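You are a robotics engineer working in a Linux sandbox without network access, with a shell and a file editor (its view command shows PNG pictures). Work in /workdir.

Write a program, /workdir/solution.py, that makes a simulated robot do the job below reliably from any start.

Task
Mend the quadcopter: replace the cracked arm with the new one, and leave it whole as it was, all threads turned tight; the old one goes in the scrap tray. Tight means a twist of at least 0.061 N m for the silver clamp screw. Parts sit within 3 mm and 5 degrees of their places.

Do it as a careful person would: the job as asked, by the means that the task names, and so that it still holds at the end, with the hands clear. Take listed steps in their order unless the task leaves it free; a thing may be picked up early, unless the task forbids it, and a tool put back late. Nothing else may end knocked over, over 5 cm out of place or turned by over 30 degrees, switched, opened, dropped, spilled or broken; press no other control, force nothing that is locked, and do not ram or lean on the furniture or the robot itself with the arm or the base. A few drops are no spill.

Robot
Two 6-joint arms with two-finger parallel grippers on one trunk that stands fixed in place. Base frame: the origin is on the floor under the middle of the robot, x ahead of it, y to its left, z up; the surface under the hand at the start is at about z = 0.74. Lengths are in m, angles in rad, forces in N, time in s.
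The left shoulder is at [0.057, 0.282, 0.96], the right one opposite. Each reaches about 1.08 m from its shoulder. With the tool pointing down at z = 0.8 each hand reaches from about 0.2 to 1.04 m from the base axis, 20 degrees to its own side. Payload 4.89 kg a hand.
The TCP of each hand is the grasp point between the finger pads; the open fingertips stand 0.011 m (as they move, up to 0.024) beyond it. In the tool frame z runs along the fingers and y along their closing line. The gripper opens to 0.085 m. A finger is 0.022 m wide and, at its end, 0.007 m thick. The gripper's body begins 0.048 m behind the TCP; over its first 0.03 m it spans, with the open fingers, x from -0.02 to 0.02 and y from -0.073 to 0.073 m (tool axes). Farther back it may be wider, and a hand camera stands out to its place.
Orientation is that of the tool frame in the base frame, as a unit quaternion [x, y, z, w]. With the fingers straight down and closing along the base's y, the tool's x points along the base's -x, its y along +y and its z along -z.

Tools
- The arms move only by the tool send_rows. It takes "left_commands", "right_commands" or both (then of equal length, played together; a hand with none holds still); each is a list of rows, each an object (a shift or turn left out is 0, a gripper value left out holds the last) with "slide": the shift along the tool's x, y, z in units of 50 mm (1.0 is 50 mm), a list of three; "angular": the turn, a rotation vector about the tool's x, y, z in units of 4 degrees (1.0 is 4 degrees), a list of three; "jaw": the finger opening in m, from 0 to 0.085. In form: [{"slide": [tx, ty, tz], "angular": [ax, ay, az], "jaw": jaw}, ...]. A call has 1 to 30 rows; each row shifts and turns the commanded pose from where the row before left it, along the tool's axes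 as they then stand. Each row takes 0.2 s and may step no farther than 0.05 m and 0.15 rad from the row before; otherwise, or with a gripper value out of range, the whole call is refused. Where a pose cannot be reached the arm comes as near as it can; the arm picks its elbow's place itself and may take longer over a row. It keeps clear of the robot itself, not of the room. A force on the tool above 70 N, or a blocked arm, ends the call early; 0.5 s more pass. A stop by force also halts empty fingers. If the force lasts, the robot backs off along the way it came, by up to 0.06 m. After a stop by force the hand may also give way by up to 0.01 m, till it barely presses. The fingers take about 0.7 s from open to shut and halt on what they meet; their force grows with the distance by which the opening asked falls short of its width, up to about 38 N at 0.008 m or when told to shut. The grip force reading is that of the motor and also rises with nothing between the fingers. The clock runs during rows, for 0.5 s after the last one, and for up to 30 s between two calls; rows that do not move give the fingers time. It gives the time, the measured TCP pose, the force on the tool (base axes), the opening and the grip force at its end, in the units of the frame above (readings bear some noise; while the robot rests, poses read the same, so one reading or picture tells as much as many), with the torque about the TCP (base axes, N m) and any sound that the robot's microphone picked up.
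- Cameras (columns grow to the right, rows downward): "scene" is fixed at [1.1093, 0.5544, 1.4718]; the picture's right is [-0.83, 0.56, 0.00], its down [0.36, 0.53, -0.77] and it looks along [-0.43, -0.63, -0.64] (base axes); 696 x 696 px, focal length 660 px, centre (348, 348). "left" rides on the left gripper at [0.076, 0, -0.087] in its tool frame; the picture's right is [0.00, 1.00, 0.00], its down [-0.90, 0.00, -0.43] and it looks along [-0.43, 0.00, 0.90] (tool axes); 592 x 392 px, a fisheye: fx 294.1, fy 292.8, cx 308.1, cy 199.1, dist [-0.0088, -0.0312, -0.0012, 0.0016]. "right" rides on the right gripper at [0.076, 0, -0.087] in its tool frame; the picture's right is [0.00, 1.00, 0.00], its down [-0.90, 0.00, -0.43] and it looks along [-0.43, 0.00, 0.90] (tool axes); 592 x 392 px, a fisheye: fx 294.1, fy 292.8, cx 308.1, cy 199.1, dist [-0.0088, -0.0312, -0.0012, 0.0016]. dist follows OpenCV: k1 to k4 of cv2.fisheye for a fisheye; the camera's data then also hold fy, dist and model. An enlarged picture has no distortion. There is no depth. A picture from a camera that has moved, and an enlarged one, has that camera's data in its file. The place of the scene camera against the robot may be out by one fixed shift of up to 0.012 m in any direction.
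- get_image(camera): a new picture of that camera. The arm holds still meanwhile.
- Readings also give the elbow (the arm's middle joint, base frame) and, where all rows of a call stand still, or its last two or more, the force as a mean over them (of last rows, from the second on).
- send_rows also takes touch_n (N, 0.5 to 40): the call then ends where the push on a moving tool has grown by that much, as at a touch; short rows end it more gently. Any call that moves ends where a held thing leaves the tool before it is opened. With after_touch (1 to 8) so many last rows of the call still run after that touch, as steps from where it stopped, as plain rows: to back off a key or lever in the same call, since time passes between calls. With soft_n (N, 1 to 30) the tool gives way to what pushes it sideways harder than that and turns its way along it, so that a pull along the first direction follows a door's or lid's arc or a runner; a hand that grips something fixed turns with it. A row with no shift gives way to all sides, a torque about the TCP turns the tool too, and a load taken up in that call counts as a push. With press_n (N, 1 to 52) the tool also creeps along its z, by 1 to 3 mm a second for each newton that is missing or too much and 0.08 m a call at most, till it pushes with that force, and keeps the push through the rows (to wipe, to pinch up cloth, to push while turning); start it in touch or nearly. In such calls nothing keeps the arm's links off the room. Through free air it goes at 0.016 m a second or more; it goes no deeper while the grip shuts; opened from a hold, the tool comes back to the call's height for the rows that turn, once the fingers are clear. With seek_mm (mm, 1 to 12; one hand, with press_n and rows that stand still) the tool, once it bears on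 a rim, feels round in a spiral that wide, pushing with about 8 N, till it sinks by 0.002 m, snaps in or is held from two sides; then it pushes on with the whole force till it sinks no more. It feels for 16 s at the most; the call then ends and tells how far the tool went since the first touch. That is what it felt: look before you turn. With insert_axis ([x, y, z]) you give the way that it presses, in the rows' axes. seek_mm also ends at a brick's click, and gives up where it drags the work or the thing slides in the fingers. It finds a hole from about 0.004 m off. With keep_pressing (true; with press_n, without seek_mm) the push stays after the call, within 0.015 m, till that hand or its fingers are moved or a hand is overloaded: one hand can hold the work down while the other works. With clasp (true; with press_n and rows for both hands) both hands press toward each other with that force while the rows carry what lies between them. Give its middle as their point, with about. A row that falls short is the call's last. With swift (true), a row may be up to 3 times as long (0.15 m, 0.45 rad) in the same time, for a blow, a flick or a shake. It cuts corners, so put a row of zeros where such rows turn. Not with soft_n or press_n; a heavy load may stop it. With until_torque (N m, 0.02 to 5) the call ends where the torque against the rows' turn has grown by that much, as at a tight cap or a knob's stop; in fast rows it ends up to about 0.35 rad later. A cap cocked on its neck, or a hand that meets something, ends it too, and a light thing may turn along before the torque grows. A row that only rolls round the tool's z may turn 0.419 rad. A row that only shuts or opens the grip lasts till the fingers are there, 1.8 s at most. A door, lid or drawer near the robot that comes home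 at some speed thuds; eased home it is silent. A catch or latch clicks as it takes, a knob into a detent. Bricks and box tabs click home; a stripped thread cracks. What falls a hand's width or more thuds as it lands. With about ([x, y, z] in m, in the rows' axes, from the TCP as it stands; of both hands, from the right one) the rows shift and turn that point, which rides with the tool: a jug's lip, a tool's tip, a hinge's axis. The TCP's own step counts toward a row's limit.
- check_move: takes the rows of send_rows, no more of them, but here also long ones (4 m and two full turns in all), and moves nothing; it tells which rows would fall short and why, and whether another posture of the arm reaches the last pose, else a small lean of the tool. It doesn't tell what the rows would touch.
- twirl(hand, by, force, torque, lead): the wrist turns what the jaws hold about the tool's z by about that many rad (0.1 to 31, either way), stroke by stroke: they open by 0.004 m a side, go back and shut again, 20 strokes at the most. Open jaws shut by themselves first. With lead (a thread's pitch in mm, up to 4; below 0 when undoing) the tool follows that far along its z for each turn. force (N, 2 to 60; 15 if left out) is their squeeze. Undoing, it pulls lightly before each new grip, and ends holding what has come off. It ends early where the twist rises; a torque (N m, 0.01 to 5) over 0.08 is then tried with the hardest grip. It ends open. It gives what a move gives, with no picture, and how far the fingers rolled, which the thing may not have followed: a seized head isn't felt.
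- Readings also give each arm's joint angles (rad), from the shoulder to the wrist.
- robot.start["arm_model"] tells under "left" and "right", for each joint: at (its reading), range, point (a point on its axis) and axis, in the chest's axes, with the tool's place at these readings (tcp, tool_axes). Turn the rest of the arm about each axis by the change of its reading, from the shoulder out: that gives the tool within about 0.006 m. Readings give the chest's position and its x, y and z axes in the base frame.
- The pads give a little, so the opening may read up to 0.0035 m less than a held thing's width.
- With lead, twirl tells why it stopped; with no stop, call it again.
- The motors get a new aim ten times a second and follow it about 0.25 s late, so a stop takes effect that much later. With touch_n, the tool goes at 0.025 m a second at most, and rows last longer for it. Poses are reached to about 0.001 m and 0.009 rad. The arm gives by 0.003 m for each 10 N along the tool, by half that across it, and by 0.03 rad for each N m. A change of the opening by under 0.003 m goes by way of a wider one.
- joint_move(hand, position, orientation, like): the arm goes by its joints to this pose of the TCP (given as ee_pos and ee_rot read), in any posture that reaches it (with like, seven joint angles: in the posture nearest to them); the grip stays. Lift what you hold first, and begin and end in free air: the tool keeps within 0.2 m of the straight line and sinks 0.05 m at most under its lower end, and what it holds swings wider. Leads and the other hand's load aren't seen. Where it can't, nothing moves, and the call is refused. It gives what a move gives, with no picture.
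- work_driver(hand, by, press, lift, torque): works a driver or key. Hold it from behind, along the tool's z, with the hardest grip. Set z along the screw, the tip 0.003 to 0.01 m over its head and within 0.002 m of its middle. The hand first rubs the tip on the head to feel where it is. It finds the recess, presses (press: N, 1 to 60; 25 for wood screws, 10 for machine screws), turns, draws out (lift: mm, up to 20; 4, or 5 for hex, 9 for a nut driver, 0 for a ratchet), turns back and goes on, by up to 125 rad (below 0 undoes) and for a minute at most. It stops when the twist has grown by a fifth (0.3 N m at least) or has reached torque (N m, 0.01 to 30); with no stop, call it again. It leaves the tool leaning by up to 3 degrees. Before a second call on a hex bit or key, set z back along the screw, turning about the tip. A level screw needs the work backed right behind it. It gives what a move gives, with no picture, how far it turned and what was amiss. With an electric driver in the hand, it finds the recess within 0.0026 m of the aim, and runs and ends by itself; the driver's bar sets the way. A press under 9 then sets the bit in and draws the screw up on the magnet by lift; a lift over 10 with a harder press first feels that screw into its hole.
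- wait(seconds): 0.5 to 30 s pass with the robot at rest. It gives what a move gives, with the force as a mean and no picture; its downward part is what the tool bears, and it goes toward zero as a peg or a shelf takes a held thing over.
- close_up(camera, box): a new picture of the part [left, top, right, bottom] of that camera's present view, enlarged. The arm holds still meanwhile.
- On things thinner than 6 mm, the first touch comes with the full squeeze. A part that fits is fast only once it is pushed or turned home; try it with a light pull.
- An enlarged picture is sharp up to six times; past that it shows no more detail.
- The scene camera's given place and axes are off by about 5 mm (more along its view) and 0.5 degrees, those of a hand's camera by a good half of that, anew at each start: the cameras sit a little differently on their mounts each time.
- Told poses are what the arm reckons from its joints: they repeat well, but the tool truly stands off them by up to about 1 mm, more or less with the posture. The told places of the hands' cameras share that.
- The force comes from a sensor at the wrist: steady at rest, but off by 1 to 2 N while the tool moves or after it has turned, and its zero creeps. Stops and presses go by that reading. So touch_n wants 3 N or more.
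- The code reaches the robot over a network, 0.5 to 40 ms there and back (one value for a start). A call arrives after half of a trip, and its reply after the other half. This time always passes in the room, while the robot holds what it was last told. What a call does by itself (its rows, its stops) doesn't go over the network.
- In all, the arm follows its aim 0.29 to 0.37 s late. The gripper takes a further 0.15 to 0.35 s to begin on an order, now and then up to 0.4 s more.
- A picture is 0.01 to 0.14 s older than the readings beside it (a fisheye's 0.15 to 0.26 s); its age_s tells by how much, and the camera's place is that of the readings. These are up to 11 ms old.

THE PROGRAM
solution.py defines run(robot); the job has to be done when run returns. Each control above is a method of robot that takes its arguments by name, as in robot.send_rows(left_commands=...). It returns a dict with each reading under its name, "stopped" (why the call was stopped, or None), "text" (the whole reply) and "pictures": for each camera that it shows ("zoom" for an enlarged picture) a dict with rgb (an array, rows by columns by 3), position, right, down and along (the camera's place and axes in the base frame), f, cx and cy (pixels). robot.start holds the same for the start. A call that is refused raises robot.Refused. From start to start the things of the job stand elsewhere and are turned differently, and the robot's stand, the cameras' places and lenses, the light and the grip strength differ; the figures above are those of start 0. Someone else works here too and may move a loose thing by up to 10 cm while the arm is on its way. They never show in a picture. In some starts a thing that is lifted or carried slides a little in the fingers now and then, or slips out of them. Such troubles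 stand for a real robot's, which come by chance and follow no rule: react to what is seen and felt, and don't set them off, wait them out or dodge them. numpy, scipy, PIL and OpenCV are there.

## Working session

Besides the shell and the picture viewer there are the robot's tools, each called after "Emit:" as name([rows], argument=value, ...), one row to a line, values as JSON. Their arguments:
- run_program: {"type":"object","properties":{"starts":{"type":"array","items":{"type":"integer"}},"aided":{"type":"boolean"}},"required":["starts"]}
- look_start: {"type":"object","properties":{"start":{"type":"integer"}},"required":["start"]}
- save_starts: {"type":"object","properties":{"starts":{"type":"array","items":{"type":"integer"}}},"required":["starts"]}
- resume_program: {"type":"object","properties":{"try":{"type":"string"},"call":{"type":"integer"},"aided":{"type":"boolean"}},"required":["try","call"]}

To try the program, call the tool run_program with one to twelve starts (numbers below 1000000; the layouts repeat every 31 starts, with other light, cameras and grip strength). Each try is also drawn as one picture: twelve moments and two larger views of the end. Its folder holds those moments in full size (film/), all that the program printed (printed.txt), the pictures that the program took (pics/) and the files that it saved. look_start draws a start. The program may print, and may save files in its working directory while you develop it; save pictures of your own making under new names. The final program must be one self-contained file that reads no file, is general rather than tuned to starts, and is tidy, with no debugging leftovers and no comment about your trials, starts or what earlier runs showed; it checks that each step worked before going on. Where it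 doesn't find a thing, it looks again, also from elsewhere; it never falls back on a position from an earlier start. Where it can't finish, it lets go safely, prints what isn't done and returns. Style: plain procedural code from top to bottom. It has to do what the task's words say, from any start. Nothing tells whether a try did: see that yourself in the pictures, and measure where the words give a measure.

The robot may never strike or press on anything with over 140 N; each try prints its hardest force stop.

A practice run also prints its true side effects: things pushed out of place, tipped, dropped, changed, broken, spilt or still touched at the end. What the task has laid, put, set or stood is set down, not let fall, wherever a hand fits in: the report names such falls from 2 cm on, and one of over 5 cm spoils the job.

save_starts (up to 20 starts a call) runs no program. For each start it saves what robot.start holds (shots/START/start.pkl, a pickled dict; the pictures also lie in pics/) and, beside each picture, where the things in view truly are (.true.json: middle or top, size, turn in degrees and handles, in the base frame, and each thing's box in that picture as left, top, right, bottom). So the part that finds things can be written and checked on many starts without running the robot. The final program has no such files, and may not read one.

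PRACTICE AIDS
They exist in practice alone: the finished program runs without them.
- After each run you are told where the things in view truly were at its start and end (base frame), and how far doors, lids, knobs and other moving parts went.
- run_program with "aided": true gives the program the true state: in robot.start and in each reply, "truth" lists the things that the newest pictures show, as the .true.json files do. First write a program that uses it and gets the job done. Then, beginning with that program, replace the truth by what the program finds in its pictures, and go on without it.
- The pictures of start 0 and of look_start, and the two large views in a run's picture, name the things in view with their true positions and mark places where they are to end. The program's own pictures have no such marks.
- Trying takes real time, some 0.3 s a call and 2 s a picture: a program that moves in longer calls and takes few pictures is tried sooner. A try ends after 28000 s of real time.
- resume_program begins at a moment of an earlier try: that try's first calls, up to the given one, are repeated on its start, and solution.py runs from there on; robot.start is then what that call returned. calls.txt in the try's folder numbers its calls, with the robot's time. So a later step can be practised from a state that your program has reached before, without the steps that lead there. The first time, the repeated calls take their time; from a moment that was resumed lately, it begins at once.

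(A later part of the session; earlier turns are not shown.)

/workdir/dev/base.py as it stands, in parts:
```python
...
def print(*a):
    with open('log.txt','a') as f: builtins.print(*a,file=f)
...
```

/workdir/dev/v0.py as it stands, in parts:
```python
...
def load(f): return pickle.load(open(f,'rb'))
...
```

Emit:
run_program(starts=[0,1,2,3,4,5,9,10,11,13,17,22], aided=true)

```text
start 0: the program ran to its end; ended at 439 s after 201 calls; force stops 0; side effects: none; picture: runs/011_start0/film.png
truly, at the start (base frame, m): new arm middle [0.625, 0.044, 0.761], turned -56.0 degrees; red arm clamp middle [0.824, 0.054, 0.769], turned 180.0 degrees; silver clamp screw middle [0.837, 0.054, 0.766], turned -135.0 degrees; silver clamp screw middle [0.811, 0.054, 0.766], turned -135.0 degrees; cracked arm middle [0.783, 0.054, 0.772], turned 180.0 degrees; scrap tray top [0.725, -0.176, 0.744], turned -160.0 degrees; scrap tray middle [0.725, -0.176, 0.755], turned -160.0 degrees
truly, at the end (base frame, m): new arm middle [0.783, 0.055, 0.772], turned 179.0 degrees; red arm clamp middle [0.824, 0.054, 0.769], turned 179.0 degrees; silver clamp screw middle [0.837, 0.054, 0.766], turned 7.0 degrees; silver clamp screw middle [0.811, 0.054, 0.766], turned 2.0 degrees; cracked arm middle [0.722, -0.179, 0.765], turned 20.0 degrees; scrap tray top [0.725, -0.176, 0.744], turned -160.0 degrees; long-range quadcopter middle [0.893, 0.054, 0.778], turned -135.0 degrees; yellow hex driver middle [1.045, 0.192, 0.815], turned -135.0 degrees; scrap tray middle [0.725, -0.176, 0.755], turned -160.0 degrees; leaflet middle [1.068, -0.144, 0.873], turned -134.0 degrees
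The new arm is fitted, both screws are tight and the cracked arm lies in the tray.

start 1: the program ran to its end; ended at 434 s after 205 calls; force stops 0; side effects: none; picture: runs/011_start1/film.png
truly, at the start (base frame, m): new arm middle [0.668, -0.058, 0.761], turned 40.0 degrees; red arm clamp middle [0.859, 0.09, 0.769], turned 180.0 degrees; cracked arm middle [0.818, 0.09, 0.772], turned 180.0 degrees; scrap tray top [0.805, -0.21, 0.744], turned 163.0 degrees; scrap tray middle [0.805, -0.21, 0.755], turned 163.0 degrees
truly, at the end (base frame, m): new arm middle [0.818, 0.09, 0.772], turned 180.0 degrees; red arm clamp middle [0.859, 0.09, 0.769], turned 180.0 degrees; silver clamp screw middle [0.872, 0.09, 0.766], turned 16.0 degrees; silver clamp screw middle [0.846, 0.09, 0.766], turned 9.0 degrees; cracked arm middle [0.795, -0.203, 0.765], turned -15.0 degrees; scrap tray top [0.805, -0.21, 0.744], turned 163.0 degrees; long-range quadcopter middle [0.928, 0.09, 0.778], turned -135.0 degrees; yellow hex driver middle [1.081, 0.227, 0.815], turned -135.0 degrees; scrap tray middle [0.805, -0.21, 0.755], turned 163.0 degrees; leaflet middle [1.142, -0.074, 0.873], turned -135.0 degrees
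The new arm is fitted, both screws are tight and the cracked arm lies in the tray.

start 2: the program ran to its end; ended at 548 s after 258 calls; force stops 0; side effects: none; picture: runs/011_start2/film.png
truly, at the start (base frame, m): new arm middle [0.732, -0.048, 0.766], turned -134.0 degrees; red arm clamp middle [0.859, 0.09, 0.769], turned 180.0 degrees; silver clamp screw middle [0.872, 0.09, 0.766], turned -135.0 degrees; silver clamp screw middle [0.846, 0.09, 0.766], turned -135.0 degrees; cracked arm middle [0.818, 0.09, 0.772], turned 180.0 degrees; scrap tray top [0.762, -0.162, 0.744], turned -136.0 degrees; scrap tray middle [0.762, -0.162, 0.755], turned -136.0 degrees
truly, at the end (base frame, m): new arm middle [0.819, 0.09, 0.772], turned 179.0 degrees; red arm clamp middle [0.859, 0.089, 0.769], turned 179.0 degrees; silver clamp screw middle [0.872, 0.089, 0.766], turned -21.0 degrees; silver clamp screw middle [0.846, 0.089, 0.766], turned -28.0 degrees; cracked arm middle [0.759, -0.167, 0.765], turned 44.0 degrees; scrap tray top [0.762, -0.162, 0.744], turned -136.0 degrees; long-range quadcopter middle [0.928, 0.089, 0.778], turned -135.0 degrees; yellow hex driver middle [1.081, 0.227, 0.815], turned -135.0 degrees; scrap tray middle [0.762, -0.162, 0.755], turned -136.0 degrees; leaflet middle [1.071, -0.132, 0.873], turned -135.0 degrees
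The new arm is fitted, both screws are tight and the cracked arm lies in the tray.

start 3: the program ran to its end; ended at 446 s after 204 calls; force stops 0; side effects: none; picture: runs/011_start3/film.png
truly, at the start (base frame, m): new arm middle [0.603, -0.125, 0.761], turned 72.0 degrees; red arm clamp middle [0.859, 0.019, 0.769], turned 180.0 degrees; silver clamp screw middle [0.872, 0.019, 0.766], turned -135.0 degrees; silver clamp screw middle [0.846, 0.019, 0.766], turned -135.0 degrees; cracked arm middle [0.818, 0.019, 0.772], turned 180.0 degrees; scrap tray top [0.796, -0.206, 0.744], turned -130.0 degrees; scrap tray middle [0.796, -0.206, 0.755], turned -130.0 degrees
truly, at the end (base frame, m): new arm middle [0.819, 0.018, 0.772], turned -180.0 degrees; red arm clamp middle [0.86, 0.018, 0.769], turned -180.0 degrees; silver clamp screw middle [0.873, 0.018, 0.766], turned -23.0 degrees; silver clamp screw middle [0.847, 0.018, 0.766], turned 0.0 degrees; cracked arm middle [0.793, -0.209, 0.765], turned 52.0 degrees; scrap tray top [0.796, -0.206, 0.744], turned -130.0 degrees; long-range quadcopter middle [0.929, 0.019, 0.778], turned -135.0 degrees; scrap tray middle [0.796, -0.206, 0.755], turned -130.0 degrees; yellow hex driver middle [1.08, 0.157, 0.815], turned -135.0 degrees; leaflet middle [1.083, -0.185, 0.873], turned -135.0 degrees
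The new arm is fitted, both screws are tight and the cracked arm lies in the tray.

start 4: the program ran to its end; ended at 450 s after 214 calls; force stops 0; side effects: none; picture: runs/011_start4/film.png
truly, at the start (base frame, m): new arm middle [0.684, -0.041, 0.761], turned 3.0 degrees; red arm clamp middle [0.859, 0.09, 0.769], turned 180.0 degrees; silver clamp screw middle [0.872, 0.09, 0.766], turned -135.0 degrees; silver clamp screw middle [0.846, 0.09, 0.766], turned -135.0 degrees; cracked arm middle [0.818, 0.09, 0.772], turned 180.0 degrees; scrap tray top [0.776, -0.145, 0.744], turned -139.0 degrees; scrap tray middle [0.776, -0.145, 0.755], turned -139.0 degrees; long-range quadcopter middle [0.928, 0.09, 0.778], turned -135.0 degrees
truly, at the end (base frame, m): new arm middle [0.819, 0.091, 0.772], turned 179.0 degrees; red arm clamp middle [0.859, 0.091, 0.769], turned 180.0 degrees; silver clamp screw middle [0.872, 0.09, 0.766], turned 36.0 degrees; silver clamp screw middle [0.846, 0.091, 0.766], turned -13.0 degrees; cracked arm middle [0.774, -0.144, 0.765], turned 41.0 degrees; scrap tray top [0.776, -0.145, 0.744], turned -139.0 degrees; long-range quadcopter middle [0.928, 0.09, 0.778], turned -136.0 degrees; yellow hex driver middle [1.081, 0.227, 0.815], turned -135.0 degrees; scrap tray middle [0.776, -0.145, 0.755], turned -139.0 degrees; leaflet middle [1.097, -0.134, 0.873], turned -133.0 degrees
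The new arm is fitted, both screws are tight and the cracked arm lies in the tray.

start 5: the program ran to its end; ended at 610 s after 285 calls; force stops 0; side effects: none; picture: runs/011_start5/film.png
truly, at the start (base frame, m): new arm middle [0.638, -0.054, 0.761], turned -176.0 degrees; red arm clamp middle [0.859, 0.019, 0.769], turned 180.0 degrees; silver clamp screw middle [0.872, 0.019, 0.766], turned -135.0 degrees; silver clamp screw middle [0.846, 0.019, 0.766], turned -135.0 degrees; cracked arm middle [0.818, 0.019, 0.772], turned 180.0 degrees; scrap tray top [0.771, -0.216, 0.744], turned -151.0 degrees; scrap tray middle [0.771, -0.216, 0.755], turned -151.0 degrees
truly, at the end (base frame, m): new arm middle [0.819, 0.021, 0.772], turned 179.0 degrees; red arm clamp middle [0.859, 0.02, 0.769], turned 179.0 degrees; silver clamp screw middle [0.873, 0.02, 0.766], turned 2.0 degrees; silver clamp screw middle [0.847, 0.02, 0.766], turned -15.0 degrees; cracked arm middle [0.771, -0.218, 0.765], turned 28.0 degrees; scrap tray top [0.771, -0.216, 0.744], turned -151.0 degrees; long-range quadcopter middle [0.929, 0.019, 0.778], turned -136.0 degrees; yellow hex driver middle [1.08, 0.157, 0.815], turned -135.0 degrees; scrap tray middle [0.771, -0.216, 0.755], turned -151.0 degrees; leaflet middle [1.133, -0.148, 0.873], turned -131.0 degrees
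Stopped, as 1 of the screws did not prove tight. Not done: tighten the screws.

start 9: the program ran to its end; ended at 614 s after 287 calls; force stops 0; side effects: none; picture: runs/011_start9/film.png
truly, at the start (base frame, m): new arm middle [0.635, -0.092, 0.761], turned 142.0 degrees; red arm clamp middle [0.644, 0.071, 0.769], turned -135.0 degrees; silver clamp screw middle [0.653, 0.08, 0.766], turned -90.0 degrees; silver clamp screw middle [0.635, 0.062, 0.766], turned -90.0 degrees; cracked arm middle [0.615, 0.042, 0.772], turned -135.0 degrees; scrap tray top [0.767, -0.132, 0.744], turned -89.0 degrees; yellow hex driver middle [0.703, 0.325, 0.815], turned -90.0 degrees; long-range quadcopter middle [0.693, 0.12, 0.778], turned -90.0 degrees; leaflet middle [0.954, 0.12, 0.873], turned -88.0 degrees; scrap tray middle [0.767, -0.132, 0.755], turned -89.0 degrees; contact board middle [0.738, 0.595, 0.749], turned 88.0 degrees; white cell collar middle [0.673, 0.595, 0.744], turned -87.0 degrees
truly, at the end (base frame, m): new arm middle [0.616, 0.042, 0.772], turned -134.0 degrees; red arm clamp middle [0.644, 0.07, 0.769], turned -135.0 degrees; silver clamp screw middle [0.654, 0.08, 0.766], turned 70.0 degrees; silver clamp screw middle [0.636, 0.061, 0.766], turned 53.0 degrees; cracked arm middle [0.767, -0.13, 0.765], turned -89.0 degrees; long-range quadcopter middle [0.693, 0.12, 0.778], turned -90.0 degrees; scrap tray middle [0.767, -0.132, 0.755], turned -89.0 degrees; yellow hex driver middle [0.703, 0.325, 0.815], turned -90.0 degrees; leaflet middle [0.954, 0.12, 0.873], turned -88.0 degrees
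Stopped, as 1 of the screws did not prove tight. Not done: tighten the screws.

start 10: the program ran to its end; ended at 250 s after 141 calls; force stops 0; side effects: none; picture: runs/011_start10/film.png
truly, at the start (base frame, m): new arm middle [0.65, -0.105, 0.766], turned 71.0 degrees; red arm clamp middle [0.644, 0.071, 0.769], turned -135.0 degrees; silver clamp screw middle [0.653, 0.08, 0.766], turned -90.0 degrees; silver clamp screw middle [0.635, 0.062, 0.766], turned -90.0 degrees; cracked arm middle [0.615, 0.042, 0.772], turned -135.0 degrees; scrap tray top [0.784, -0.132, 0.744], turned -93.0 degrees; yellow hex driver middle [0.703, 0.325, 0.815], turned -90.0 degrees; scrap tray middle [0.784, -0.132, 0.755], turned -93.0 degrees; long-range quadcopter middle [0.693, 0.12, 0.778], turned -90.0 degrees
truly, at the end (base frame, m): new arm middle [0.65, -0.105, 0.766], turned 71.0 degrees; red arm clamp middle [0.601, 0.105, 0.751], turned -135.0 degrees; silver clamp screw middle [0.611, 0.114, 0.759], turned 102.0 degrees; silver clamp screw middle [0.591, 0.095, 0.76], turned 98.0 degrees; cracked arm middle [0.624, 0.091, 0.775], turned -135.0 degrees; scrap tray top [0.784, -0.132, 0.744], turned -93.0 degrees; long-range quadcopter middle [0.693, 0.12, 0.778], turned -89.0 degrees; yellow hex driver middle [0.703, 0.325, 0.815], turned -90.0 degrees; leaflet middle [0.963, 0.131, 0.873], turned -88.0 degrees; scrap tray middle [0.784, -0.132, 0.755], turned -93.0 degrees
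Stopped, as the cracked arm was not found. Not done: lay the cracked arm in the tray, fit the new arm, put the clamp back, tighten the screws.

start 11: the program ran to its end; ended at 435 s after 213 calls; force stops 0; side effects: none; picture: runs/011_start11/film.png
truly, at the start (base frame, m): new arm middle [0.514, -0.175, 0.761], turned -171.0 degrees; red arm clamp middle [0.594, 0.121, 0.769], turned -135.0 degrees; silver clamp screw middle [0.603, 0.13, 0.766], turned -90.0 degrees; silver clamp screw middle [0.585, 0.112, 0.766], turned -90.0 degrees; cracked arm middle [0.565, 0.092, 0.772], turned -135.0 degrees; scrap tray top [0.734, -0.09, 0.744], turned -90.0 degrees; yellow hex driver middle [0.653, 0.375, 0.815], turned -90.0 degrees; long-range quadcopter middle [0.643, 0.17, 0.778], turned -90.0 degrees; contact board middle [0.688, 0.645, 0.749], turned 88.0 degrees; white cell collar middle [0.623, 0.645, 0.744], turned -87.0 degrees; leaflet middle [0.907, 0.174, 0.873], turned -88.0 degrees; scrap tray middle [0.734, -0.09, 0.755], turned -90.0 degrees
truly, at the end (base frame, m): new arm middle [0.566, 0.091, 0.772], turned -134.0 degrees; red arm clamp middle [0.595, 0.12, 0.769], turned -134.0 degrees; silver clamp screw middle [0.604, 0.13, 0.766], turned 70.0 degrees; silver clamp screw middle [0.586, 0.111, 0.766], turned 65.0 degrees; cracked arm middle [0.736, -0.088, 0.765], turned -90.0 degrees; scrap tray top [0.734, -0.09, 0.744], turned -90.0 degrees; long-range quadcopter middle [0.643, 0.17, 0.778], turned -89.0 degrees; yellow hex driver middle [0.653, 0.375, 0.815], turned -90.0 degrees; scrap tray middle [0.734, -0.09, 0.755], turned -90.0 degrees; leaflet middle [0.907, 0.174, 0.873], turned -88.0 degrees
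The new arm is fitted, both screws are tight and the cracked arm lies in the tray.

start 13: the program ran to its end; ended at 605 s after 298 calls; force stops 0; side effects: none; picture: runs/011_start13/film.png
truly, at the start (base frame, m): new arm middle [0.638, -0.128, 0.766], turned -170.0 degrees; red arm clamp middle [0.789, 0.019, 0.769], turned 180.0 degrees; silver clamp screw middle [0.802, 0.019, 0.766], turned -135.0 degrees; silver clamp screw middle [0.776, 0.019, 0.766], turned -135.0 degrees; cracked arm middle [0.748, 0.019, 0.772], turned 180.0 degrees; scrap tray top [0.731, -0.218, 0.744], turned -135.0 degrees; scrap tray middle [0.731, -0.218, 0.755], turned -135.0 degrees; leaflet middle [1.035, -0.174, 0.873], turned -137.0 degrees; long-range quadcopter middle [0.858, 0.019, 0.778], turned -135.0 degrees
truly, at the end (base frame, m): new arm middle [0.748, 0.018, 0.772], turned -180.0 degrees; red arm clamp middle [0.789, 0.018, 0.769], turned -180.0 degrees; silver clamp screw middle [0.802, 0.018, 0.766], turned -35.0 degrees; silver clamp screw middle [0.776, 0.018, 0.766], turned 55.0 degrees; cracked arm middle [0.73, -0.219, 0.765], turned 45.0 degrees; scrap tray top [0.731, -0.218, 0.744], turned -135.0 degrees; long-range quadcopter middle [0.858, 0.018, 0.778], turned -135.0 degrees; yellow hex driver middle [1.01, 0.157, 0.815], turned -135.0 degrees; scrap tray middle [0.731, -0.218, 0.755], turned -135.0 degrees; leaflet middle [1.035, -0.174, 0.873], turned -137.0 degrees
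The new arm is fitted, both screws are tight and the cracked arm lies in the tray.

start 17: the program ran to its end; ended at 450 s after 212 calls; force stops 0; side effects: none; picture: runs/011_start17/film.png
truly, at the start (base frame, m): new arm middle [0.698, -0.036, 0.761], turned -27.0 degrees; red arm clamp middle [0.895, 0.125, 0.769], turned 180.0 degrees; silver clamp screw middle [0.908, 0.125, 0.766], turned -135.0 degrees; silver clamp screw middle [0.882, 0.125, 0.766], turned -135.0 degrees; cracked arm middle [0.854, 0.125, 0.772], turned 180.0 degrees; scrap tray top [0.844, -0.123, 0.744], turned -135.0 degrees; scrap tray middle [0.844, -0.123, 0.755], turned -135.0 degrees
truly, at the end (base frame, m): new arm middle [0.853, 0.125, 0.772], turned -180.0 degrees; red arm clamp middle [0.894, 0.125, 0.769], turned -180.0 degrees; silver clamp screw middle [0.907, 0.125, 0.766], turned 3.0 degrees; silver clamp screw middle [0.881, 0.125, 0.766], turned 11.0 degrees; cracked arm middle [0.842, -0.125, 0.765], turned 47.0 degrees; scrap tray top [0.844, -0.123, 0.744], turned -135.0 degrees; long-range quadcopter middle [0.963, 0.125, 0.778], turned -135.0 degrees; yellow hex driver middle [1.116, 0.263, 0.815], turned -135.0 degrees; scrap tray middle [0.844, -0.123, 0.755], turned -135.0 degrees; leaflet middle [1.11, -0.093, 0.873], turned -135.0 degrees
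The new arm is fitted, both screws are tight and the cracked arm lies in the tray.

start 22: the program ran to its end; ended at 462 s after 222 calls; force stops 0; side effects: none; picture: runs/011_start22/film.png
truly, at the start (base frame, m): new arm middle [0.583, -0.125, 0.761], turned 95.0 degrees; red arm clamp middle [0.644, 0.071, 0.769], turned -135.0 degrees; silver clamp screw middle [0.653, 0.08, 0.766], turned -90.0 degrees; silver clamp screw middle [0.635, 0.062, 0.766], turned -90.0 degrees; cracked arm middle [0.615, 0.042, 0.772], turned -135.0 degrees; scrap tray top [0.758, -0.134, 0.744], turned -101.0 degrees; yellow hex driver middle [0.703, 0.325, 0.815], turned -90.0 degrees; scrap tray middle [0.758, -0.134, 0.755], turned -101.0 degrees; long-range quadcopter middle [0.693, 0.12, 0.778], turned -90.0 degrees; white cell collar middle [0.673, 0.595, 0.744], turned -87.0 degrees; contact board middle [0.738, 0.595, 0.749], turned 88.0 degrees
truly, at the end (base frame, m): new arm middle [0.616, 0.041, 0.772], turned -134.0 degrees; red arm clamp middle [0.644, 0.07, 0.769], turned -134.0 degrees; silver clamp screw middle [0.654, 0.08, 0.766], turned 60.0 degrees; silver clamp screw middle [0.636, 0.061, 0.766], turned 67.0 degrees; cracked arm middle [0.759, -0.132, 0.765], turned -101.0 degrees; scrap tray top [0.758, -0.134, 0.744], turned -101.0 degrees; long-range quadcopter middle [0.693, 0.12, 0.778], turned -90.0 degrees; scrap tray middle [0.758, -0.134, 0.755], turned -101.0 degrees; yellow hex driver middle [0.703, 0.325, 0.815], turned -90.0 degrees; leaflet middle [0.958, 0.11, 0.873], turned -88.0 degrees
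The new arm is fitted, both screws are tight and the cracked arm lies in the tray.
```

```bash
cd /workdir; ls dev runs/009_start1 | head -60; head -c 3000 runs/009_start1/printed.txt
```

```text
dev:
base.py
build.sh
hook.py
ov0.png
ov1.png
ov2.png
ov3.png
ov4.png
ov5.png
overview.py
t.png
t2.png
t_col.py
t_dim.py
t_fit.py
t_map.py
t_scene.py
tile.py
tq.py
u.py
v0.py

runs/009_start1:
D.pkl
calls.txt
film
film.png
log.txt
pics
printed.txt
solution.py
```

```bash
cd /workdir; for s in 5 9 13 2; do echo == $s; grep -E "=> (feels_tight|head_is_down)" runs/011_start$s/log.txt | tr '\n' ' ' | sed 's/ \+/ /g'; echo; done; grep -n "tighten_screws\|feels_tight\|drive_screw" runs/011_start5/log.txt | cut -c1-230 | sed 's/TRUTH.*red/red/; s/cra\[.*//' | head -64
```

```text
== 5
 => feels_tight True => head_is_down True => feels_tight True => head_is_down False => feels_tight True => head_is_down False => feels_tight True => head_is_down False => feels_tight True => head_is_down False 
== 9
 => feels_tight True => head_is_down True => feels_tight True => head_is_down False => feels_tight True => head_is_down False => feels_tight True => head_is_down False => feels_tight True => head_is_down False 
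== 13
 => feels_tight True => head_is_down True => feels_tight True => head_is_down True 
== 2
 => feels_tight True => head_is_down True => feels_tight True => head_is_down True 
243:173 tighten_screws/look_at_clamp/travel_near t 325.9 p [830.7 19.6 828.9] F [0.3 -0.1 0.1] Tz -0.01 w 26.5 g 0.1 j6 -2.819  
246:175 drive_screw/straddle/arrive t 329.1 p [874.1 20.2 817.5] F [-1.0 -1.2 0.6] Tz -0.04 w 13.6 g 0.1 j6 -0.005  
247:176 drive_screw/straddle/arrive t 330.4 p [873.1 20.2 817.6] F [-1.0 -1.9 0.5] Tz -0.04 w 13.6 g 0.1 j6 -0.005  
248:177 drive_screw/straddle/arrive t 331.7 p [873.1 20.2 817.6] F [-1.1 -1.8 0.5] Tz -0.05 w 13.6 g 0.0 j6 0.003  
249:178 drive_screw/straddle/lower t 334.4 p [874.4 19.5 800.2] F [-0.1 0.4 0.5] Tz 0.0 w 13.6 g 0.0 j6 -0.002 {'touch_n': 3} 
250:179 tighten_screws/drive_screw/stroke t 336.7 p [874.2 19.8 800.1] F [-1.3 -1.8 1.3] Tz -0.05 w 13.6 g 0.0 j6 2.852  
251:180 tighten_screws/drive_screw/stroke t 341.2 p [873.0 19.6 799.3] F [0.3 1.3 0.0] Tz 0.04 w 8.2 g 36.9 j6 -2.848  
252:181 tighten_screws/drive_screw/stroke t 345.5 p [873.3 19.6 800.1] F [-1.0 -1.5 1.2] Tz -0.05 w 13.9 g 0.0 j6 2.847  
253:182 tighten_screws/drive_screw/stroke t 350.1 p [874.0 19.6 799.2] F [0.1 1.5 -0.7] Tz 0.05 w 8.2 g 36.8 j6 -2.85  
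254:183 tighten_screws/drive_screw/stroke t 354.2 p [874.1 19.8 799.3] F [-1.1 -2.0 1.5] Tz -0.06 w 13.9 g 0.1 j6 2.848  
255:184 tighten_screws/drive_screw/stroke t 358.7 p [873.0 19.9 800.7] F [1.6 0.6 1.9] Tz 0.05 w 7.1 g 37.2 j6 -2.85  
256:185 tighten_screws/drive_screw/stroke t 362.6 p [873.5 20.2 799.9] F [-1.3 -1.8 1.5] Tz -0.06 w 13.3 g 0.0 j6 2.85  
257:186 tighten_screws/drive_screw/stroke t 367.3 p [872.9 19.9 799.0] F [0.9 1.7 -0.7] Tz 0.05 w 8.2 g 36.6 j6 -2.848  
258:187 tighten_screws/drive_screw/stroke t 371.4 p [872.8 20.0 799.1] F [-0.9 -1.8 1.6] Tz -0.04 w 13.3 g 0.1 j6 2.847  
259:188 tighten_screws/drive_screw/stroke t 375.9 p [873.9 20.0 800.5] F [0.5 2.4 -0.7] Tz 0.09 w 8.2 g 36.6 j6 -2.85  
260:189 tighten_screws/drive_screw/stroke t 379.8 p [874.0 20.0 800.1] F [-1.0 -2.0 1.8] Tz -0.06 w 13.9 g 0.1 j6 2.852  
261:190 tighten_screws/drive_screw/stroke t 384.2 p [873.6 19.9 800.3] F [1.3 1.4 1.7] Tz 0.11 w 8.2 g 36.6 j6 -2.848  
262:191 tighten_screws/drive_screw/feels_tight t 386.3 p [873.5 20.0 800.0] F [0.9 0.8 -0.6] Tz 0.01 w 13.9 g 0.1 j6 -0.806  
263:192 tighten_screws/drive_screw/feels_tight t 388.2 p [873.5 20.0 800.0] F [-0.1 -0.6 0.7] Tz -0.01 w 13.9 g 0.1 j6 0.703  
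264:193 drive_screw/feels_tight/stroke t 389.3 p [873.5 19.8 800.2] F [-0.2 -0.2 1.1] Tz -0.01 w 13.9 g 0.0 j6 0.695  
265:194 drive_screw/feels_tight/stroke t 390.8 p [873.6 20.2 799.1] F [0.2 0.5 1.0] Tz 0.06 w 7.5 g 36.7 j6 0.702  
266:195 drive_screw/feels_tight/stroke t 391.8 p [873.5 20.1 799.3] F [-0.4 0.4 1.0] Tz 0.02 w 7.5 g 36.8 j6 0.688 {'until_torque': 0.083} ['stopped in row 3 (left hand): the torque grew by the amount asked; the comm']
267:   => feels_tight True 
268:196 drive_screw/leave_screw/set_jaw t 393.6 p [873.5 20.2 799.4] F [-0.3 0.0 0.1] Tz 0.0 w 13.6 g 0.1 j6 0.693  
269:197 drive_screw/leave_screw/rise t 395.1 p [873.4 20.1 819.1] F [-0.1 0.4 -0.3] Tz 0.0 w 13.6 g 0.0 j6 0.693  
270:198 tighten_screws/look_at_clamp/travel_near t 398.2 p [830.2 20.4 829.2] F [1.5 2.0 -0.8] Tz 0.05 w 13.6 g 0.1 j6 -2.824  
276:201 drive_screw/straddle/arrive t 401.3 p [847.2 19.6 816.7] F [-0.2 0.6 0.1] Tz 0.02 w 13.6 g 0.1 j6 -0.007  
277:202 drive_screw/straddle/arrive t 402.6 p [848.1 18.7 818.4] F [0.4 0.5 -0.2] Tz 0.02 w 13.6 g 0.1 j6 0.002  
278:203 drive_screw/straddle/arrive t 403.9 p [847.2 19.8 817.6] F [0.3 0.4 0.0] Tz 0.02 w 13.6 g 0.1 j6 0.003  
279:204 drive_screw/straddle/lower t 406.6 p [846.8 18.9 800.1] F [-0.1 0.1 0.2] Tz 0.01 w 13.6 g 0.1 j6 -0.003 {'touch_n': 3} 
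280:205 tighten_screws/drive_screw/stroke t 408.8 p [846.8 18.8 800.0] F [-1.5 -1.6 1.4] Tz -0.05 w 13.6 g 0.1 j6 2.854  
281:206 tighten_screws/drive_screw/stroke t 413.3 p [846.5 19.4 798.9] F [-2.4 2.3 -0.5] Tz 0.1 w 8.2 g 36.6 j6 -2.857  
282:207 tighten_screws/drive_screw/stroke t 418.0 p [847.2 19.3 799.3] F [-1.7 -1.8 1.2] Tz -0.06 w 13.6 g 0.0 j6 2.85  
283:208 tighten_screws/drive_screw/stroke t 422.5 p [847.4 19.0 799.7] F [0.3 1.9 -0.2] Tz 0.05 w 8.2 g 36.9 j6 -2.85  
284:209 tighten_screws/drive_screw/stroke t 426.8 p [847.3 18.9 799.5] F [-1.6 -2.0 0.9] Tz -0.05 w 13.9 g 0.0 j6 2.848  
285:210 tighten_screws/drive_screw/stroke t 431.5 p [847.2 19.4 800.0] F [1.1 1.1 -1.1] Tz 0.04 w 7.1 g 36.5 j6 -2.848  
286:211 tighten_screws/drive_screw/stroke t 435.6 p [847.4 19.6 800.1] F [-1.5 -1.8 0.9] Tz -0.06 w 13.3 g 0.1 j6 2.848  
287:212 tighten_screws/drive_screw/stroke t 440.1 p [847.2 19.4 799.3] F [0.6 1.7 -1.1] Tz 0.04 w 8.2 g 36.9 j6 -2.85  
288:213 tighten_screws/drive_screw/stroke t 444.0 p [847.0 19.3 799.9] F [-2.1 -1.7 1.2] Tz -0.06 w 13.9 g 0.1 j6 2.847  
289:214 tighten_screws/drive_screw/stroke t 448.5 p [848.1 19.4 800.2] F [1.4 2.7 1.5] Tz 0.13 w 8.2 g 36.6 j6 -2.847  
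290:215 tighten_screws/drive_screw/stroke t 452.9 p [847.4 19.4 799.0] F [-1.5 -1.5 1.1] Tz -0.06 w 13.9 g 0.0 j6 2.841  
291:216 tighten_screws/drive_screw/stroke t 457.6 p [848.0 19.9 800.5] F [-0.4 4.2 -0.6] Tz 0.14 w 8.2 g 36.8 j6 -2.848  
292:217 tighten_screws/drive_screw/feels_tight t 460.0 p [847.6 19.5 800.1] F [0.8 1.2 -0.5] Tz 0.01 w 13.9 g 0.0 j6 -0.803  
293:218 tighten_screws/drive_screw/feels_tight t 461.7 p [847.6 19.5 800.0] F [-0.6 -0.2 0.2] Tz -0.03 w 13.9 g 0.2 j6 0.696  
294:219 drive_screw/feels_tight/stroke t 462.8 p [847.6 19.5 800.1] F [-0.8 -0.4 0.2] Tz -0.02 w 13.9 g 0.0 j6 0.695  
295:220 drive_screw/feels_tight/stroke t 464.2 p [847.4 19.9 800.1] F [-1.8 0.7 0.9] Tz -0.01 w 7.1 g 36.8 j6 0.705  
296:221 drive_screw/feels_tight/stroke t 465.3 p [847.2 19.7 800.2] F [-0.5 0.9 -0.2] Tz -0.01 w 7.1 g 36.8 j6 0.681 {'until_torque': 0.091} ['stopped in row 3 (left hand): the torque grew by the amount asked; the comm']
297:   => feels_tight True 
298:222 drive_screw/leave_screw/set_jaw t 466.6 p [847.2 19.7 800.1] F [0.1 0.0 -0.3] Tz -0.01 w 13.3 g 0.0 j6 0.684  
299:223 drive_screw/leave_screw/rise t 468.1 p [847.2 19.6 820.2] F [-0.2 -0.2 -0.9] Tz -0.01 w 13.3 g 0.0 j6 0.684  
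300:224 tighten_screws/look_at_clamp/travel_near t 471.2 p [830.1 19.0 828.5] F [1.5 2.0 -1.8] Tz 0.05 w 13.3 g 0.1 j6 -2.81  
306:227 drive_screw/straddle/arrive t 474.2 p [847.1 20.2 817.2] F [0.0 0.4 -0.4] Tz 0.01 w 13.3 g 0.1 j6 -0.003  
307:228 drive_screw/straddle/arrive t 475.5 p [847.6 20.0 817.4] F [-0.2 0.6 -0.5] Tz 0.01 w 13.3 g 0.1 j6 -0.003  
308:229 drive_screw/straddle/arrive t 476.8 p [846.7 19.0 818.6] F [0.0 0.8 -0.8] Tz 0.01 w 13.3 g 0.2 j6 0.005  
309:230 drive_screw/straddle/lower t 479.5 p [847.0 19.8 799.1] F [0.2 -0.4 0.8] Tz 0.01 w 13.3 g 0.0 j6 -0.003 {'touch_n': 3} 
310:231 tighten_screws/drive_screw/stroke t 481.8 p [847.1 19.7 799.2] F [-1.1 -1.7 1.4] Tz -0.06 w 13.3 g 0.1 j6 2.852  
311:232 tighten_screws/drive_screw/stroke t 486.5 p [846.7 20.3 800.1] F [1.3 1.6 1.7] Tz 0.15 w 8.2 g 37.0 j6 -2.854  
312:233 tighten_screws/drive_screw/stroke t 490.6 p [846.6 20.1 799.4] F [-1.3 -1.8 1.4] Tz -0.05 w 13.9 g 0.0 j6 2.85  
313:234 tighten_screws/drive_screw/stroke t 495.1 p [847.1 20.2 799.9] F [0.4 4.4 2.0] Tz 0.16 w 8.2 g 36.7 j6 -2.847  
314:235 tighten_screws/drive_screw/stroke t 499.1 p [846.9 19.9 799.5] F [-1.0 -2.3 0.7] Tz -0.05 w 13.9 g 0.1 j6 2.845  
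315:236 tighten_screws/drive_screw/stroke t 503.6 p [847.4 20.2 800.6] F [-0.4 4.1 -0.5] Tz 0.17 w 8.2 g 36.4 j6 -2.847  
316:237 tighten_screws/drive_screw/feels_tight t 506.0 p [847.2 20.1 799.6] F [0.5 0.2 -0.3] Tz 0.02 w 13.9 g 0.0 j6 -0.81  
317:238 tighten_screws/drive_screw/feels_tight t 507.7 p [847.1 19.8 799.6] F [0.0 -1.0 0.3] Tz -0.01 w 13.9 g 0.0 j6 0.702  
318:239 drive_screw/feels_tight/stroke t 508.8 p [847.1 19.8 799.9] F [0.0 -0.8 0.5] Tz -0.01 w 13.9 g 0.1 j6 0.7  
```

```bash
cd /workdir; grep -h "fit head" runs/011_start*/log.txt | cut -c1-75; python - <<'E'
import pickle,glob
for s in (5,13):
  last=None
  for f in sorted(glob.glob(f'runs/011_start{s}/k*.pkl')):
    p=pickle.load(open(f,'rb'))
    t=[(t['centre'],t['yaw'],t['tilt']) for t in p['truth'] or [] if 'screw' in t['name']]
    if t and t!=last: print(f[-8:],p['where'],t)
    last=t or last
print([t for t in p['truth'] if 'screw' in t['name']])
E
```

```text
   fit head share 0.91 moved [0.2 -0.0 0.0] [0.0 -0.0 0.0] at [823.5 54.4 7
   fit head share 0.97 moved [0.4 0.1 0.0] [-0.0 -0.0 0.0] at [823.3 54.1 7
   fit head share 0.91 moved [0.1 0.3 0.0] [0.0 0.0 -0.0] at [859.2 88.7 76
   fit head share 0.94 moved [-0.0 -0.1 0.0] [-0.0 -0.0 -0.0] at [858.7 89.
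   fit head share 0.91 moved [-0.2 0.1 0.0] [0.0 -0.0 0.0] at [594.8 119.9 
   fit head share 0.91 moved [-0.1 0.1 -0.0] [0.0 0.0 -0.0] at [595.1 119.5
   fit head share 0.91 moved [0.3 0.0 0.0] [-0.0 0.0 -0.0] at [788.3 17.9 7
   fit head share 0.94 moved [-0.0 -0.1 -0.0] [0.0 0.0 0.0] at [788.3 17.9 
   fit head share 0.91 moved [-0.2 0.1 -0.0] [0.0 0.0 0.0] at [895.1 124.4 
   fit head share 0.94 moved [-0.4 0.0 -0.0] [0.0 0.0 0.0] at [894.8 124.7 
   fit head share 0.91 moved [-0.3 -0.3 0.0] [0.0 0.0 0.0] at [859.9 89.3 7
   fit head share 0.91 moved [-0.4 -0.0 -0.0] [-0.0 0.0 0.0] at [860.0 88.9
   fit head share 0.81 moved [-0.4 0.3 -0.0] [0.0 -0.0 0.0] at [644.3 70.1 
   fit head share 0.66 moved [-0.3 0.4 -0.0] [-0.0 0.0 -0.0] at [644.7 70.0
   fit head share 0.84 moved [-0.4 0.1 0.0] [0.0 0.0 -0.0] at [644.5 69.9 7
   fit head share 0.91 moved [0.2 -0.3 0.0] [0.0 0.0 0.0] at [859.2 17.6 76
   fit head share 0.84 moved [-0.0 -0.2 -0.0] [0.0 0.0 0.0] at [859.7 17.6 
   fit head share 0.88 moved [-0.1 -0.1 0.0] [-0.0 0.0 -0.0] at [859.7 91.6
   fit head share 0.94 moved [-0.1 0.1 -0.0] [-0.0 0.0 0.0] at [859.9 91.8 
   fit head share 0.88 moved [-0.4 0.2 0.0] [-0.0 0.0 0.0] at [860.7 19.2 7
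   fit head share 0.94 moved [-0.6 0.0 -0.0] [-0.0 0.0 0.0] at [860.6 19.7 
   fit head share 0.94 moved [-0.5 -0.1 -0.0] [-0.0 0.0 0.0] at [860.6 19.9
   fit head share 0.94 moved [-0.6 0.0 -0.0] [-0.0 0.0 -0.0] at [860.5 20.1
   fit head share 0.88 moved [-0.6 -0.0 -0.0] [-0.0 0.0 0.0] at [860.7 20.2
   fit head share 0.94 moved [0.2 -0.0 0.0] [0.0 0.0 -0.0] at [644.9 69.9 7
   fit head share 0.72 moved [-0.3 0.6 -0.0] [-0.0 0.0 -0.0] at [645.4 69.5
   fit head share 0.91 moved [-0.6 -0.0 -0.0] [-0.0 0.0 0.0] at [645.1 70.0
   fit head share 0.59 moved [-0.3 0.6 -0.0] [-0.0 0.0 0.0] at [645.2 69.9 
   fit head share 0.66 moved [-0.2 0.6 -0.0] [-0.0 0.0 0.0] at [645.3 69.6 
k002.pkl find_cracked_arm/locate/likely_places [([0.872, 0.019, 0.766], -135.0, 0), ([0.846, 0.019, 0.766], -135.0, 0)]
k041.pkl check_seat/measure/zoom [([0.873, 0.019, 0.766], -135.0, 0), ([0.847, 0.019, 0.77], 42.0, 0)]
k062.pkl set_clamp_aside/snap [([0.873, 0.02, 0.77], 42.0, 0), ([0.847, 0.02, 0.77], 41.0, 0)]
k078.pkl check_seat/measure/zoom [([0.868, 0.075, 0.759], 42.0, 0), ([0.841, 0.075, 0.759], 41.0, 0)]
k163.pkl put_clamp_back/in_hand/zoom [([0.872, 0.019, 0.788], 41.0, 1), ([0.846, 0.02, 0.788], 40.0, 1)]
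k171.pkl check_seat/measure/zoom [([0.872, 0.02, 0.77], 41.0, 0), ([0.846, 0.02, 0.77], 39.0, 0)]
k199.pkl check_seat/measure/zoom [([0.873, 0.019, 0.766], 2.0, 0), ([0.847, 0.019, 0.77], 39.0, 0)]
k225.pkl check_seat/measure/zoom [([0.873, 0.019, 0.766], 2.0, 0), ([0.847, 0.019, 0.766], -6.0, 0)]
k245.pkl check_seat/measure/zoom [([0.873, 0.019, 0.766], 2.0, 0), ([0.847, 0.02, 0.766], -9.0, 0)]
k265.pkl check_seat/measure/zoom [([0.873, 0.02, 0.766], 2.0, 0), ([0.847, 0.02, 0.766], -13.0, 0)]
k283.pkl check_seat/measure/zoom [([0.873, 0.02, 0.766], 2.0, 0), ([0.847, 0.02, 0.766], -15.0, 0)]
k002.pkl find_cracked_arm/locate/likely_places [([0.802, 0.019, 0.766], -135.0, 0), ([0.776, 0.019, 0.766], -135.0, 0)]
k041.pkl check_seat/measure/zoom [([0.801, 0.019, 0.766], -135.0, 0), ([0.775, 0.018, 0.77], 42.0, 0)]
k062.pkl set_clamp_aside/snap [([0.801, 0.019, 0.77], 42.0, 0), ([0.775, 0.019, 0.77], 42.0, 0)]
k076.pkl check_seat/measure/zoom [([0.801, 0.019, 0.77], 40.0, 0), ([0.775, 0.019, 0.77], 42.0, 0)]
k089.pkl check_seat/measure/zoom [([0.802, 0.019, 0.77], 40.0, 0), ([0.776, 0.019, 0.77], -139.0, 0)]
k102.pkl check_seat/measure/zoom [([0.801, 0.018, 0.77], 42.0, 0), ([0.775, 0.018, 0.77], -139.0, 0)]
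k114.pkl check_seat/measure/zoom [([0.802, 0.018, 0.77], 42.0, 0), ([0.776, 0.018, 0.77], -139.0, 0)]
k127.pkl check_seat/measure/zoom [([0.802, 0.018, 0.77], 42.0, 0), ([0.776, 0.018, 0.77], 100.0, 0)]
k140.pkl check_seat/measure/zoom [([0.801, 0.018, 0.77], 7.0, 0), ([0.776, 0.018, 0.77], 100.0, 0)]
k154.pkl check_seat/measure/zoom [([0.794, 0.074, 0.759], 7.0, 0), ([0.768, 0.074, 0.759], 99.0, 0)]
k235.pkl put_clamp_back/in_hand/zoom [([0.802, 0.018, 0.789], 7.0, 1), ([0.776, 0.018, 0.789], 100.0, 1)]
k243.pkl check_seat/measure/zoom [([0.802, 0.018, 0.77], 4.0, 0), ([0.776, 0.018, 0.77], 100.0, 0)]
k270.pkl check_seat/measure/zoom [([0.802, 0.018, 0.766], -35.0, 0), ([0.776, 0.018, 0.77], 100.0, 0)]
k296.pkl check_seat/measure/zoom [([0.802, 0.018, 0.766], -35.0, 0), ([0.776, 0.018, 0.766], 55.0, 0)]
[{'name': 'silver clamp screw', 'centre': [0.802, 0.018, 0.766], 'size': [0.008, 0.008, 0.027], 'yaw': -35.0, 'tilt': 0, 'foot_top_z': [0.753, 0.78]}, {'name': 'silver clamp screw', 'centre': [0.776, 0.018, 0.766], 'size': [0.008, 0.008, 0.027], 'yaw': 55.0, 'tilt': 0, 'foot_top_z': [0.753, 0.78]}]
```

```bash
cd /workdir; head -c 2500 runs/009_start1/log.txt; echo; tail -n 40 runs/009_start1/log.txt | cut -c1-220
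```

```text
1 move err [ 0.5  0.7 -0.3] deg [ 0.2 -0.3  0. ] t 2.7 p [0.3505, -0.5493, 1.0497] F [-0.3, 0.3, 0.1] Tz -0.01 w 0.085 g 0.1 j6 -0.857 
2 rows err [ 0.2  0.2 -0.9] deg [-0.   0.1 -0.1] t 5.9 p [0.8462, 0.0902, 0.7991] F [-0.9, 1.1, -2.0] Tz 0.0 w 0.0137 g 0.0 j6 0.995 
3 jaw err [ 0.7  0.  -0.9] deg [-0.1  0.1 -0.1] t 7.2 p [0.8467, 0.09, 0.7991] F [1.2, -0.4, -1.8] Tz -0.01 w 0.0082 g 31.1 j6 0.995 
4 still err [ 0.7  0.  -0.9] deg [-0.1  0.1 -0.1] t 8.0 p [0.8467, 0.09, 0.7991] F [1.3, -0.2, -1.9] Tz -0.02 w 0.0082 g 30.7 j6 0.995 
6 move err [ 0.6  0.  -0.9] deg [-0.2 -0.2  0.1] t 8.9 p [0.8466, 0.09, 0.7991] F [2.3, 1.2, -2.6] Tz -0.03 w 0.0082 g 30.6 j6 1.059 
8 move err [ 0.5  0.  -0.9] deg [-0.1 -0.3 -0.3] t 9.8 p [0.8465, 0.09, 0.7991] F [3.1, 0.6, -3.0] Tz -0.02 w 0.0082 g 30.6 j6 1.114 
10 move err [ 0.5  0.  -0.9] deg [-0.1 -0.2  0.1] t 10.6 p [0.8465, 0.09, 0.7991] F [-0.5, 1.0, -2.6] Tz -0.01 w 0.0082 g 30.9 j6 1.18 
12 move err [ 0.4  0.  -0.9] deg [-0.  -0.2 -0. ] t 11.5 p [0.8464, 0.09, 0.7991] F [-1.0, 1.7, -3.2] Tz -0.02 w 0.0082 g 30.9 j6 1.237 
14 move err [ 0.4  0.1 -0.9] deg [-0.1 -0.2  0.1] t 12.4 p [0.8464, 0.0901, 0.7991] F [-1.4, 2.1, -2.8] Tz 0.0 w 0.0082 g 30.5 j6 1.3 
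16 move err [ 0.4  0.1 -0.9] deg [-0.  -0.2 -0.1] t 13.2 p [0.8464, 0.0901, 0.7991] F [-2.0, 1.4, -3.3] Tz 0.0 w 0.0082 g 30.9 j6 1.356 
18 move err [ 0.3  0.1 -0.9] deg [-0.  -0.2 -0. ] t 14.2 p [0.8463, 0.0901, 0.7991] F [-1.9, 2.2, -3.7] Tz -0.01 w 0.0082 g 30.3 j6 1.419 
20 move err [ 0.3  0.1 -0.8] deg [-0.  -0.2 -0.2] t 15.1 p [0.8463, 0.0901, 0.7992] F [-2.4, 2.4, -3.9] Tz 0.0 w 0.0082 g 30.7 j6 1.475 
22 move err [ 0.2  0.1 -0.8] deg [-0.  -0.2  0. ] t 15.9 p [0.8462, 0.0901, 0.7992] F [-1.6, 1.4, -4.0] Tz 0.0 w 0.0082 g 30.4 j6 1.539 
24 move err [ 0.2  0.1 -0.8] deg [-0.  -0.2 -0.1] t 16.8 p [0.8462, 0.0901, 0.7992] F [-1.9, 1.5, -3.6] Tz -0.02 w 0.0082 g 30.8 j6 1.597 
26 move err [ 0.1  0.1 -0.8] deg [-0.  -0.2  0.2] t 17.7 p [0.8461, 0.0901, 0.7992] F [-2.5, 2.1, -4.1] Tz -0.02 w 0.0082 g 30.8 j6 1.662 
28 move err [ 0.1  0.1 -0.8] deg [-0.  -0.2 -0. ] t 18.5 p [0.8461, 0.0901, 0.7992] F [-2.1, 2.6, -4.1] Tz -0.01 w 0.0082 g 31.1 j6 1.717 
30 move err [ 0.1  0.1 -0.8] deg [-0.  -0.2 -0.2] t 19.4 p [0.8461, 0.0901, 0.7992] F [-2.2, 2.4, -3.5] Tz -0.01 w 0.0082 g 30.9 j6 1.775 
32 move err [ 0.   0.1 -0.8] deg [ 0.  -0.2  0.1] t 20.3 p [0.846, 0.0901, 0.7992] F [-2.4, 2.5, -4.4] Tz -0.01 w 0.0082 g 30.2 j6 1.84 
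34 move err [ 0.   0.1 -0.8] deg [ 0.  -0
204 move err [ 0.1  0.2 -0.5] deg [-0.   0.2  0.2] t 130.6 p [0.8461, 0.0902, 0.7995] F [3.5, -0.9, 3.6] Tz -0.05 w 0.0074 g 30.5 j6 -0.998 
206 rows err [ 0.4  0.  -0.8] deg [ 0.1 -0.2  0.2] t 133.8 p [0.8464, 0.09, 0.7992] F [0.0, 0.2, -2.5] Tz -0.02 w 0.0082 g 30.5 j6 1.203 
207 move err [-0.1  0.3 -0.8] deg [-0.2 -0.   0.2] t 135.7 p [0.8459, 0.0903, 0.7992] F [4.1, 0.2, 3.5] Tz -0.04 w 0.0074 g 31.0 j6 -0.998 
209 rows err [-0.1  0.2 -0.7] deg [ 0.2 -0.2  0.3] t 137.9 p [0.8459, 0.0902, 0.7993] F [-0.5, 0.7, -1.5] Tz -0.02 w 0.0125 g 0.0 j6 0.606 
210 jaw err [ 0.2 -0.3 -0.5] deg [ 0.  -0.2  0.3] t 139.2 p [0.8462, 0.0897, 0.7995] F [1.1, -1.2, -1.5] Tz 0.01 w 0.0082 g 31.0 j6 0.606 
211 still err [ 0.2 -0.3 -0.5] deg [ 0.  -0.2  0.3] t 140.0 p [0.8462, 0.0897, 0.7995] F [1.2, -1.4, -1.4] Tz 0.02 w 0.0082 g 30.9 j6 0.606 
213 move err [ 0.3 -0.2 -0.5] deg [ 0.   0.1 68.2] t 140.9 p [0.8463, 0.0898, 0.7995] F [0.4, -0.5, 0.4] Tz -0.03 w 0.0082 g 31.3 j6 0.588 ['stopped in row 2 (left hand): the torque grew by the amount asked; the commande
215 rows err [ 0.3 -0.1 -0.5] deg [-0.1 -0.   0.2] t 142.4 p [0.8463, 0.0899, 0.7995] F [0.4, 0.4, -0.2] Tz 0.0 w 0.0129 g 0.0 j6 0.602 
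216 jaw err [ 0.3 -0.2 -0.6] deg [-0.1 -0.   0.2] t 143.8 p [0.8463, 0.0898, 0.7994] F [0.7, -0.3, -0.7] Tz 0.02 w 0.0082 g 30.8 j6 0.602 
217 still err [ 0.3 -0.2 -0.6] deg [-0.1 -0.   0.2] t 144.7 p [0.8463, 0.0898, 0.7994] F [0.8, -0.7, -0.7] Tz 0.02 w 0.0082 g 31.5 j6 0.604 
219 move err [ 0.3 -0.2 -0.6] deg [-0.1  0.  67.9] t 145.6 p [0.8463, 0.0898, 0.7994] F [-0.2, 0.1, -0.1] Tz -0.03 w 0.0082 g 30.5 j6 0.583 ['stopped in row 2 (left hand): the torque grew by the amount asked; the command
221 rows err [ 0.3 -0.2 -0.5] deg [-0.1 -0.   0.5] t 147.3 p [0.8463, 0.0898, 0.7995] F [-0.8, 0.5, 1.2] Tz 0.03 w 0.0129 g 0.1 j6 0.607 
222 jaw err [ 0.3 -0.2 -0.5] deg [-0.1 -0.   0.6] t 148.9 p [0.8463, 0.0898, 0.7995] F [-0.8, 0.6, 0.7] Tz 0.03 w 0.0082 g 30.9 j6 0.609 
223 still err [ 0.3 -0.2 -0.5] deg [-0.1 -0.   0.6] t 149.8 p [0.8463, 0.0898, 0.7995] F [-1.0, 0.5, 1.1] Tz 0.03 w 0.0082 g 30.7 j6 0.609 
225 move err [ 0.4 -0.2 -0.5] deg [-0.2  0.2 18. ] t 153.3 p [0.8464, 0.0898, 0.7995] F [1.7, -1.5, 2.8] Tz -0.03 w 0.0074 g 30.7 j6 -0.288 ['stopped in row 13 (left hand): the torque grew by the amount asked; the comman
227 rows err [ 0.4 -0.3 -0.4] deg [-0.2 -0.   0.4] t 155.6 p [0.8464, 0.0897, 0.7996] F [0.2, 0.6, 0.0] Tz -0.03 w 0.0125 g 0.0 j6 0.606 
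228 jaw err [ 0.4 -0.2 -0.5] deg [-0.2 -0.  -0.1] t 156.8 p [0.8464, 0.0898, 0.7995] F [-0.7, 0.6, -0.4] Tz -0.02 w 0.0082 g 31.0 j6 0.597 
229 still err [ 0.4 -0.2 -0.5] deg [-0.2 -0.  -0.1] t 157.7 p [0.8464, 0.0898, 0.7995] F [-0.8, 0.7, -0.3] Tz -0.01 w 0.0082 g 31.7 j6 0.597 
231 move err [ 0.4 -0.2 -0.5] deg [-0.2  0.1 22.1] t 161.4 p [0.8464, 0.0898, 0.7995] F [1.3, -1.1, 2.8] Tz 0.01 w 0.007 g 31.5 j6 -0.215 ['stopped in row 12 (left hand): the torque grew by the amount asked; the commande
233 rows err [ 0.5 -0.2 -0.4] deg [-0.2 -0.   0.3] t 163.4 p [0.8465, 0.0898, 0.7996] F [0.2, -0.4, -0.2] Tz 0.05 w 0.0137 g 0.0 j6 0.604 
234 jaw err [ 0.4 -0.2 -0.4] deg [-0.1 -0.  -0.2] t 164.7 p [0.8464, 0.0898, 0.7996] F [0.2, -0.2, 0.2] Tz 0.06 w 0.0082 g 30.5 j6 0.595 
235 still err [ 0.4 -0.2 -0.4] deg [-0.1 -0.  -0.2] t 165.6 p [0.8464, 0.0898, 0.7996] F [0.5, -0.5, 0.3] Tz 0.06 w 0.0082 g 30.4 j6 0.595 
237 move err [ 0.4 -0.3 -0.4] deg [-0.2  0.2  0.3] t 170.4 p [0.8464, 0.0897, 0.7996] F [1.0, -1.4, 3.0] Tz 0.02 w 0.0082 g 30.8 j6 -0.599 
239 rows err [ 0.3 -0.3 -0.2] deg [-0.3  0.2  0.2] t 172.7 p [0.8463, 0.0897, 0.7998] F [-0.5, 0.4, -0.4] Tz -0.01 w 0.0133 g 0.1 j6 0.6 
240 jaw err [ 0.3 -0.3 -0.3] deg [-0.3  0.2  0.2] t 173.9 p [0.8463, 0.0897, 0.7997] F [-0.3, 0.6, 0.0] Tz 0.01 w 0.0082 g 31.0 j6 0.6 
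241 still err [ 0.3 -0.3 -0.3] deg [-0.3  0.2  0.2] t 174.8 p [0.8463, 0.0897, 0.7997] F [-1.0, 0.8, -0.2] Tz 0.01 w 0.0082 g 31.0 j6 0.6 
243 move err [ 0.4 -0.3 -0.3] deg [0.  0.1 0.1] t 179.7 p [0.8464, 0.0897, 0.7997] F [2.1, -1.7, 4.6] Tz 0.04 w 0.0082 g 30.9 j6 -0.599 
245 rows err [ 0.3 -0.3 -0.3] deg [0.  0.  0.3] t 181.7 p [0.8463, 0.0897, 0.7997] F [-0.2, -0.5, 0.1] Tz 0.02 w 0.0133 g 0.0 j6 0.606 
246 jaw err [ 0.3 -0.3 -0.3] deg [0.  0.  0.4] t 183.0 p [0.8463, 0.0897, 0.7997] F [-0.6, -0.4, 0.2] Tz 0.04 w 0.0082 g 30.9 j6 0.606 
247 still err [ 0.3 -0.3 -0.3] deg [0.  0.  0.4] t 183.8 p [0.8463, 0.0897, 0.7997] F [-0.1, -0.7, 0.0] Tz 0.05 w 0.0082 g 30.7 j6 0.606 
249 move err [ 0.3 -0.2 -0.3] deg [-0.2  0.2  0.3] t 187.5 p [0.8463, 0.0898, 0.7997] F [2.6, -0.4, 4.0] Tz 0.06 w 0.0082 g 30.3 j6 -0.597 
251 rows err [ 0.3 -0.6 -0.4] deg [-0.1  0.4 -0. ] t 193.3 p [0.8463, 0.0894, 0.7996] F [1.6, 1.2, 1.8] Tz 0.0 w 0.0137 g 0.0 j6 -0.002 
252 twirl t 208.4 p [0.8462, 0.0895, 0.7996] F [0.8, -0.2, 1.1] Tz -0.04 w 0.0133 g 0.1 j6 0.195 ['fingers rolled: 0.506', 'strokes: 2', 'stopped: the twist at the wrist rose to the torque asked for']
ht_joint angles: [-0.855, -0.496, 0.0, 2.173, 1.679, 1.571, -0.855]
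right_elbow: [-0.0669, -0.263, 1.3339]
chest position: [-0.0, 0.0, 0.9598]
chest axes: [[1.0, 0.0, 0.0], [0.0, 1.0, 0.0], [0.0, 0.0, 1.0]]
fingers rolled: 0.506
strokes: 2
stopped: the twist at the wrist rose to the torque asked for
```

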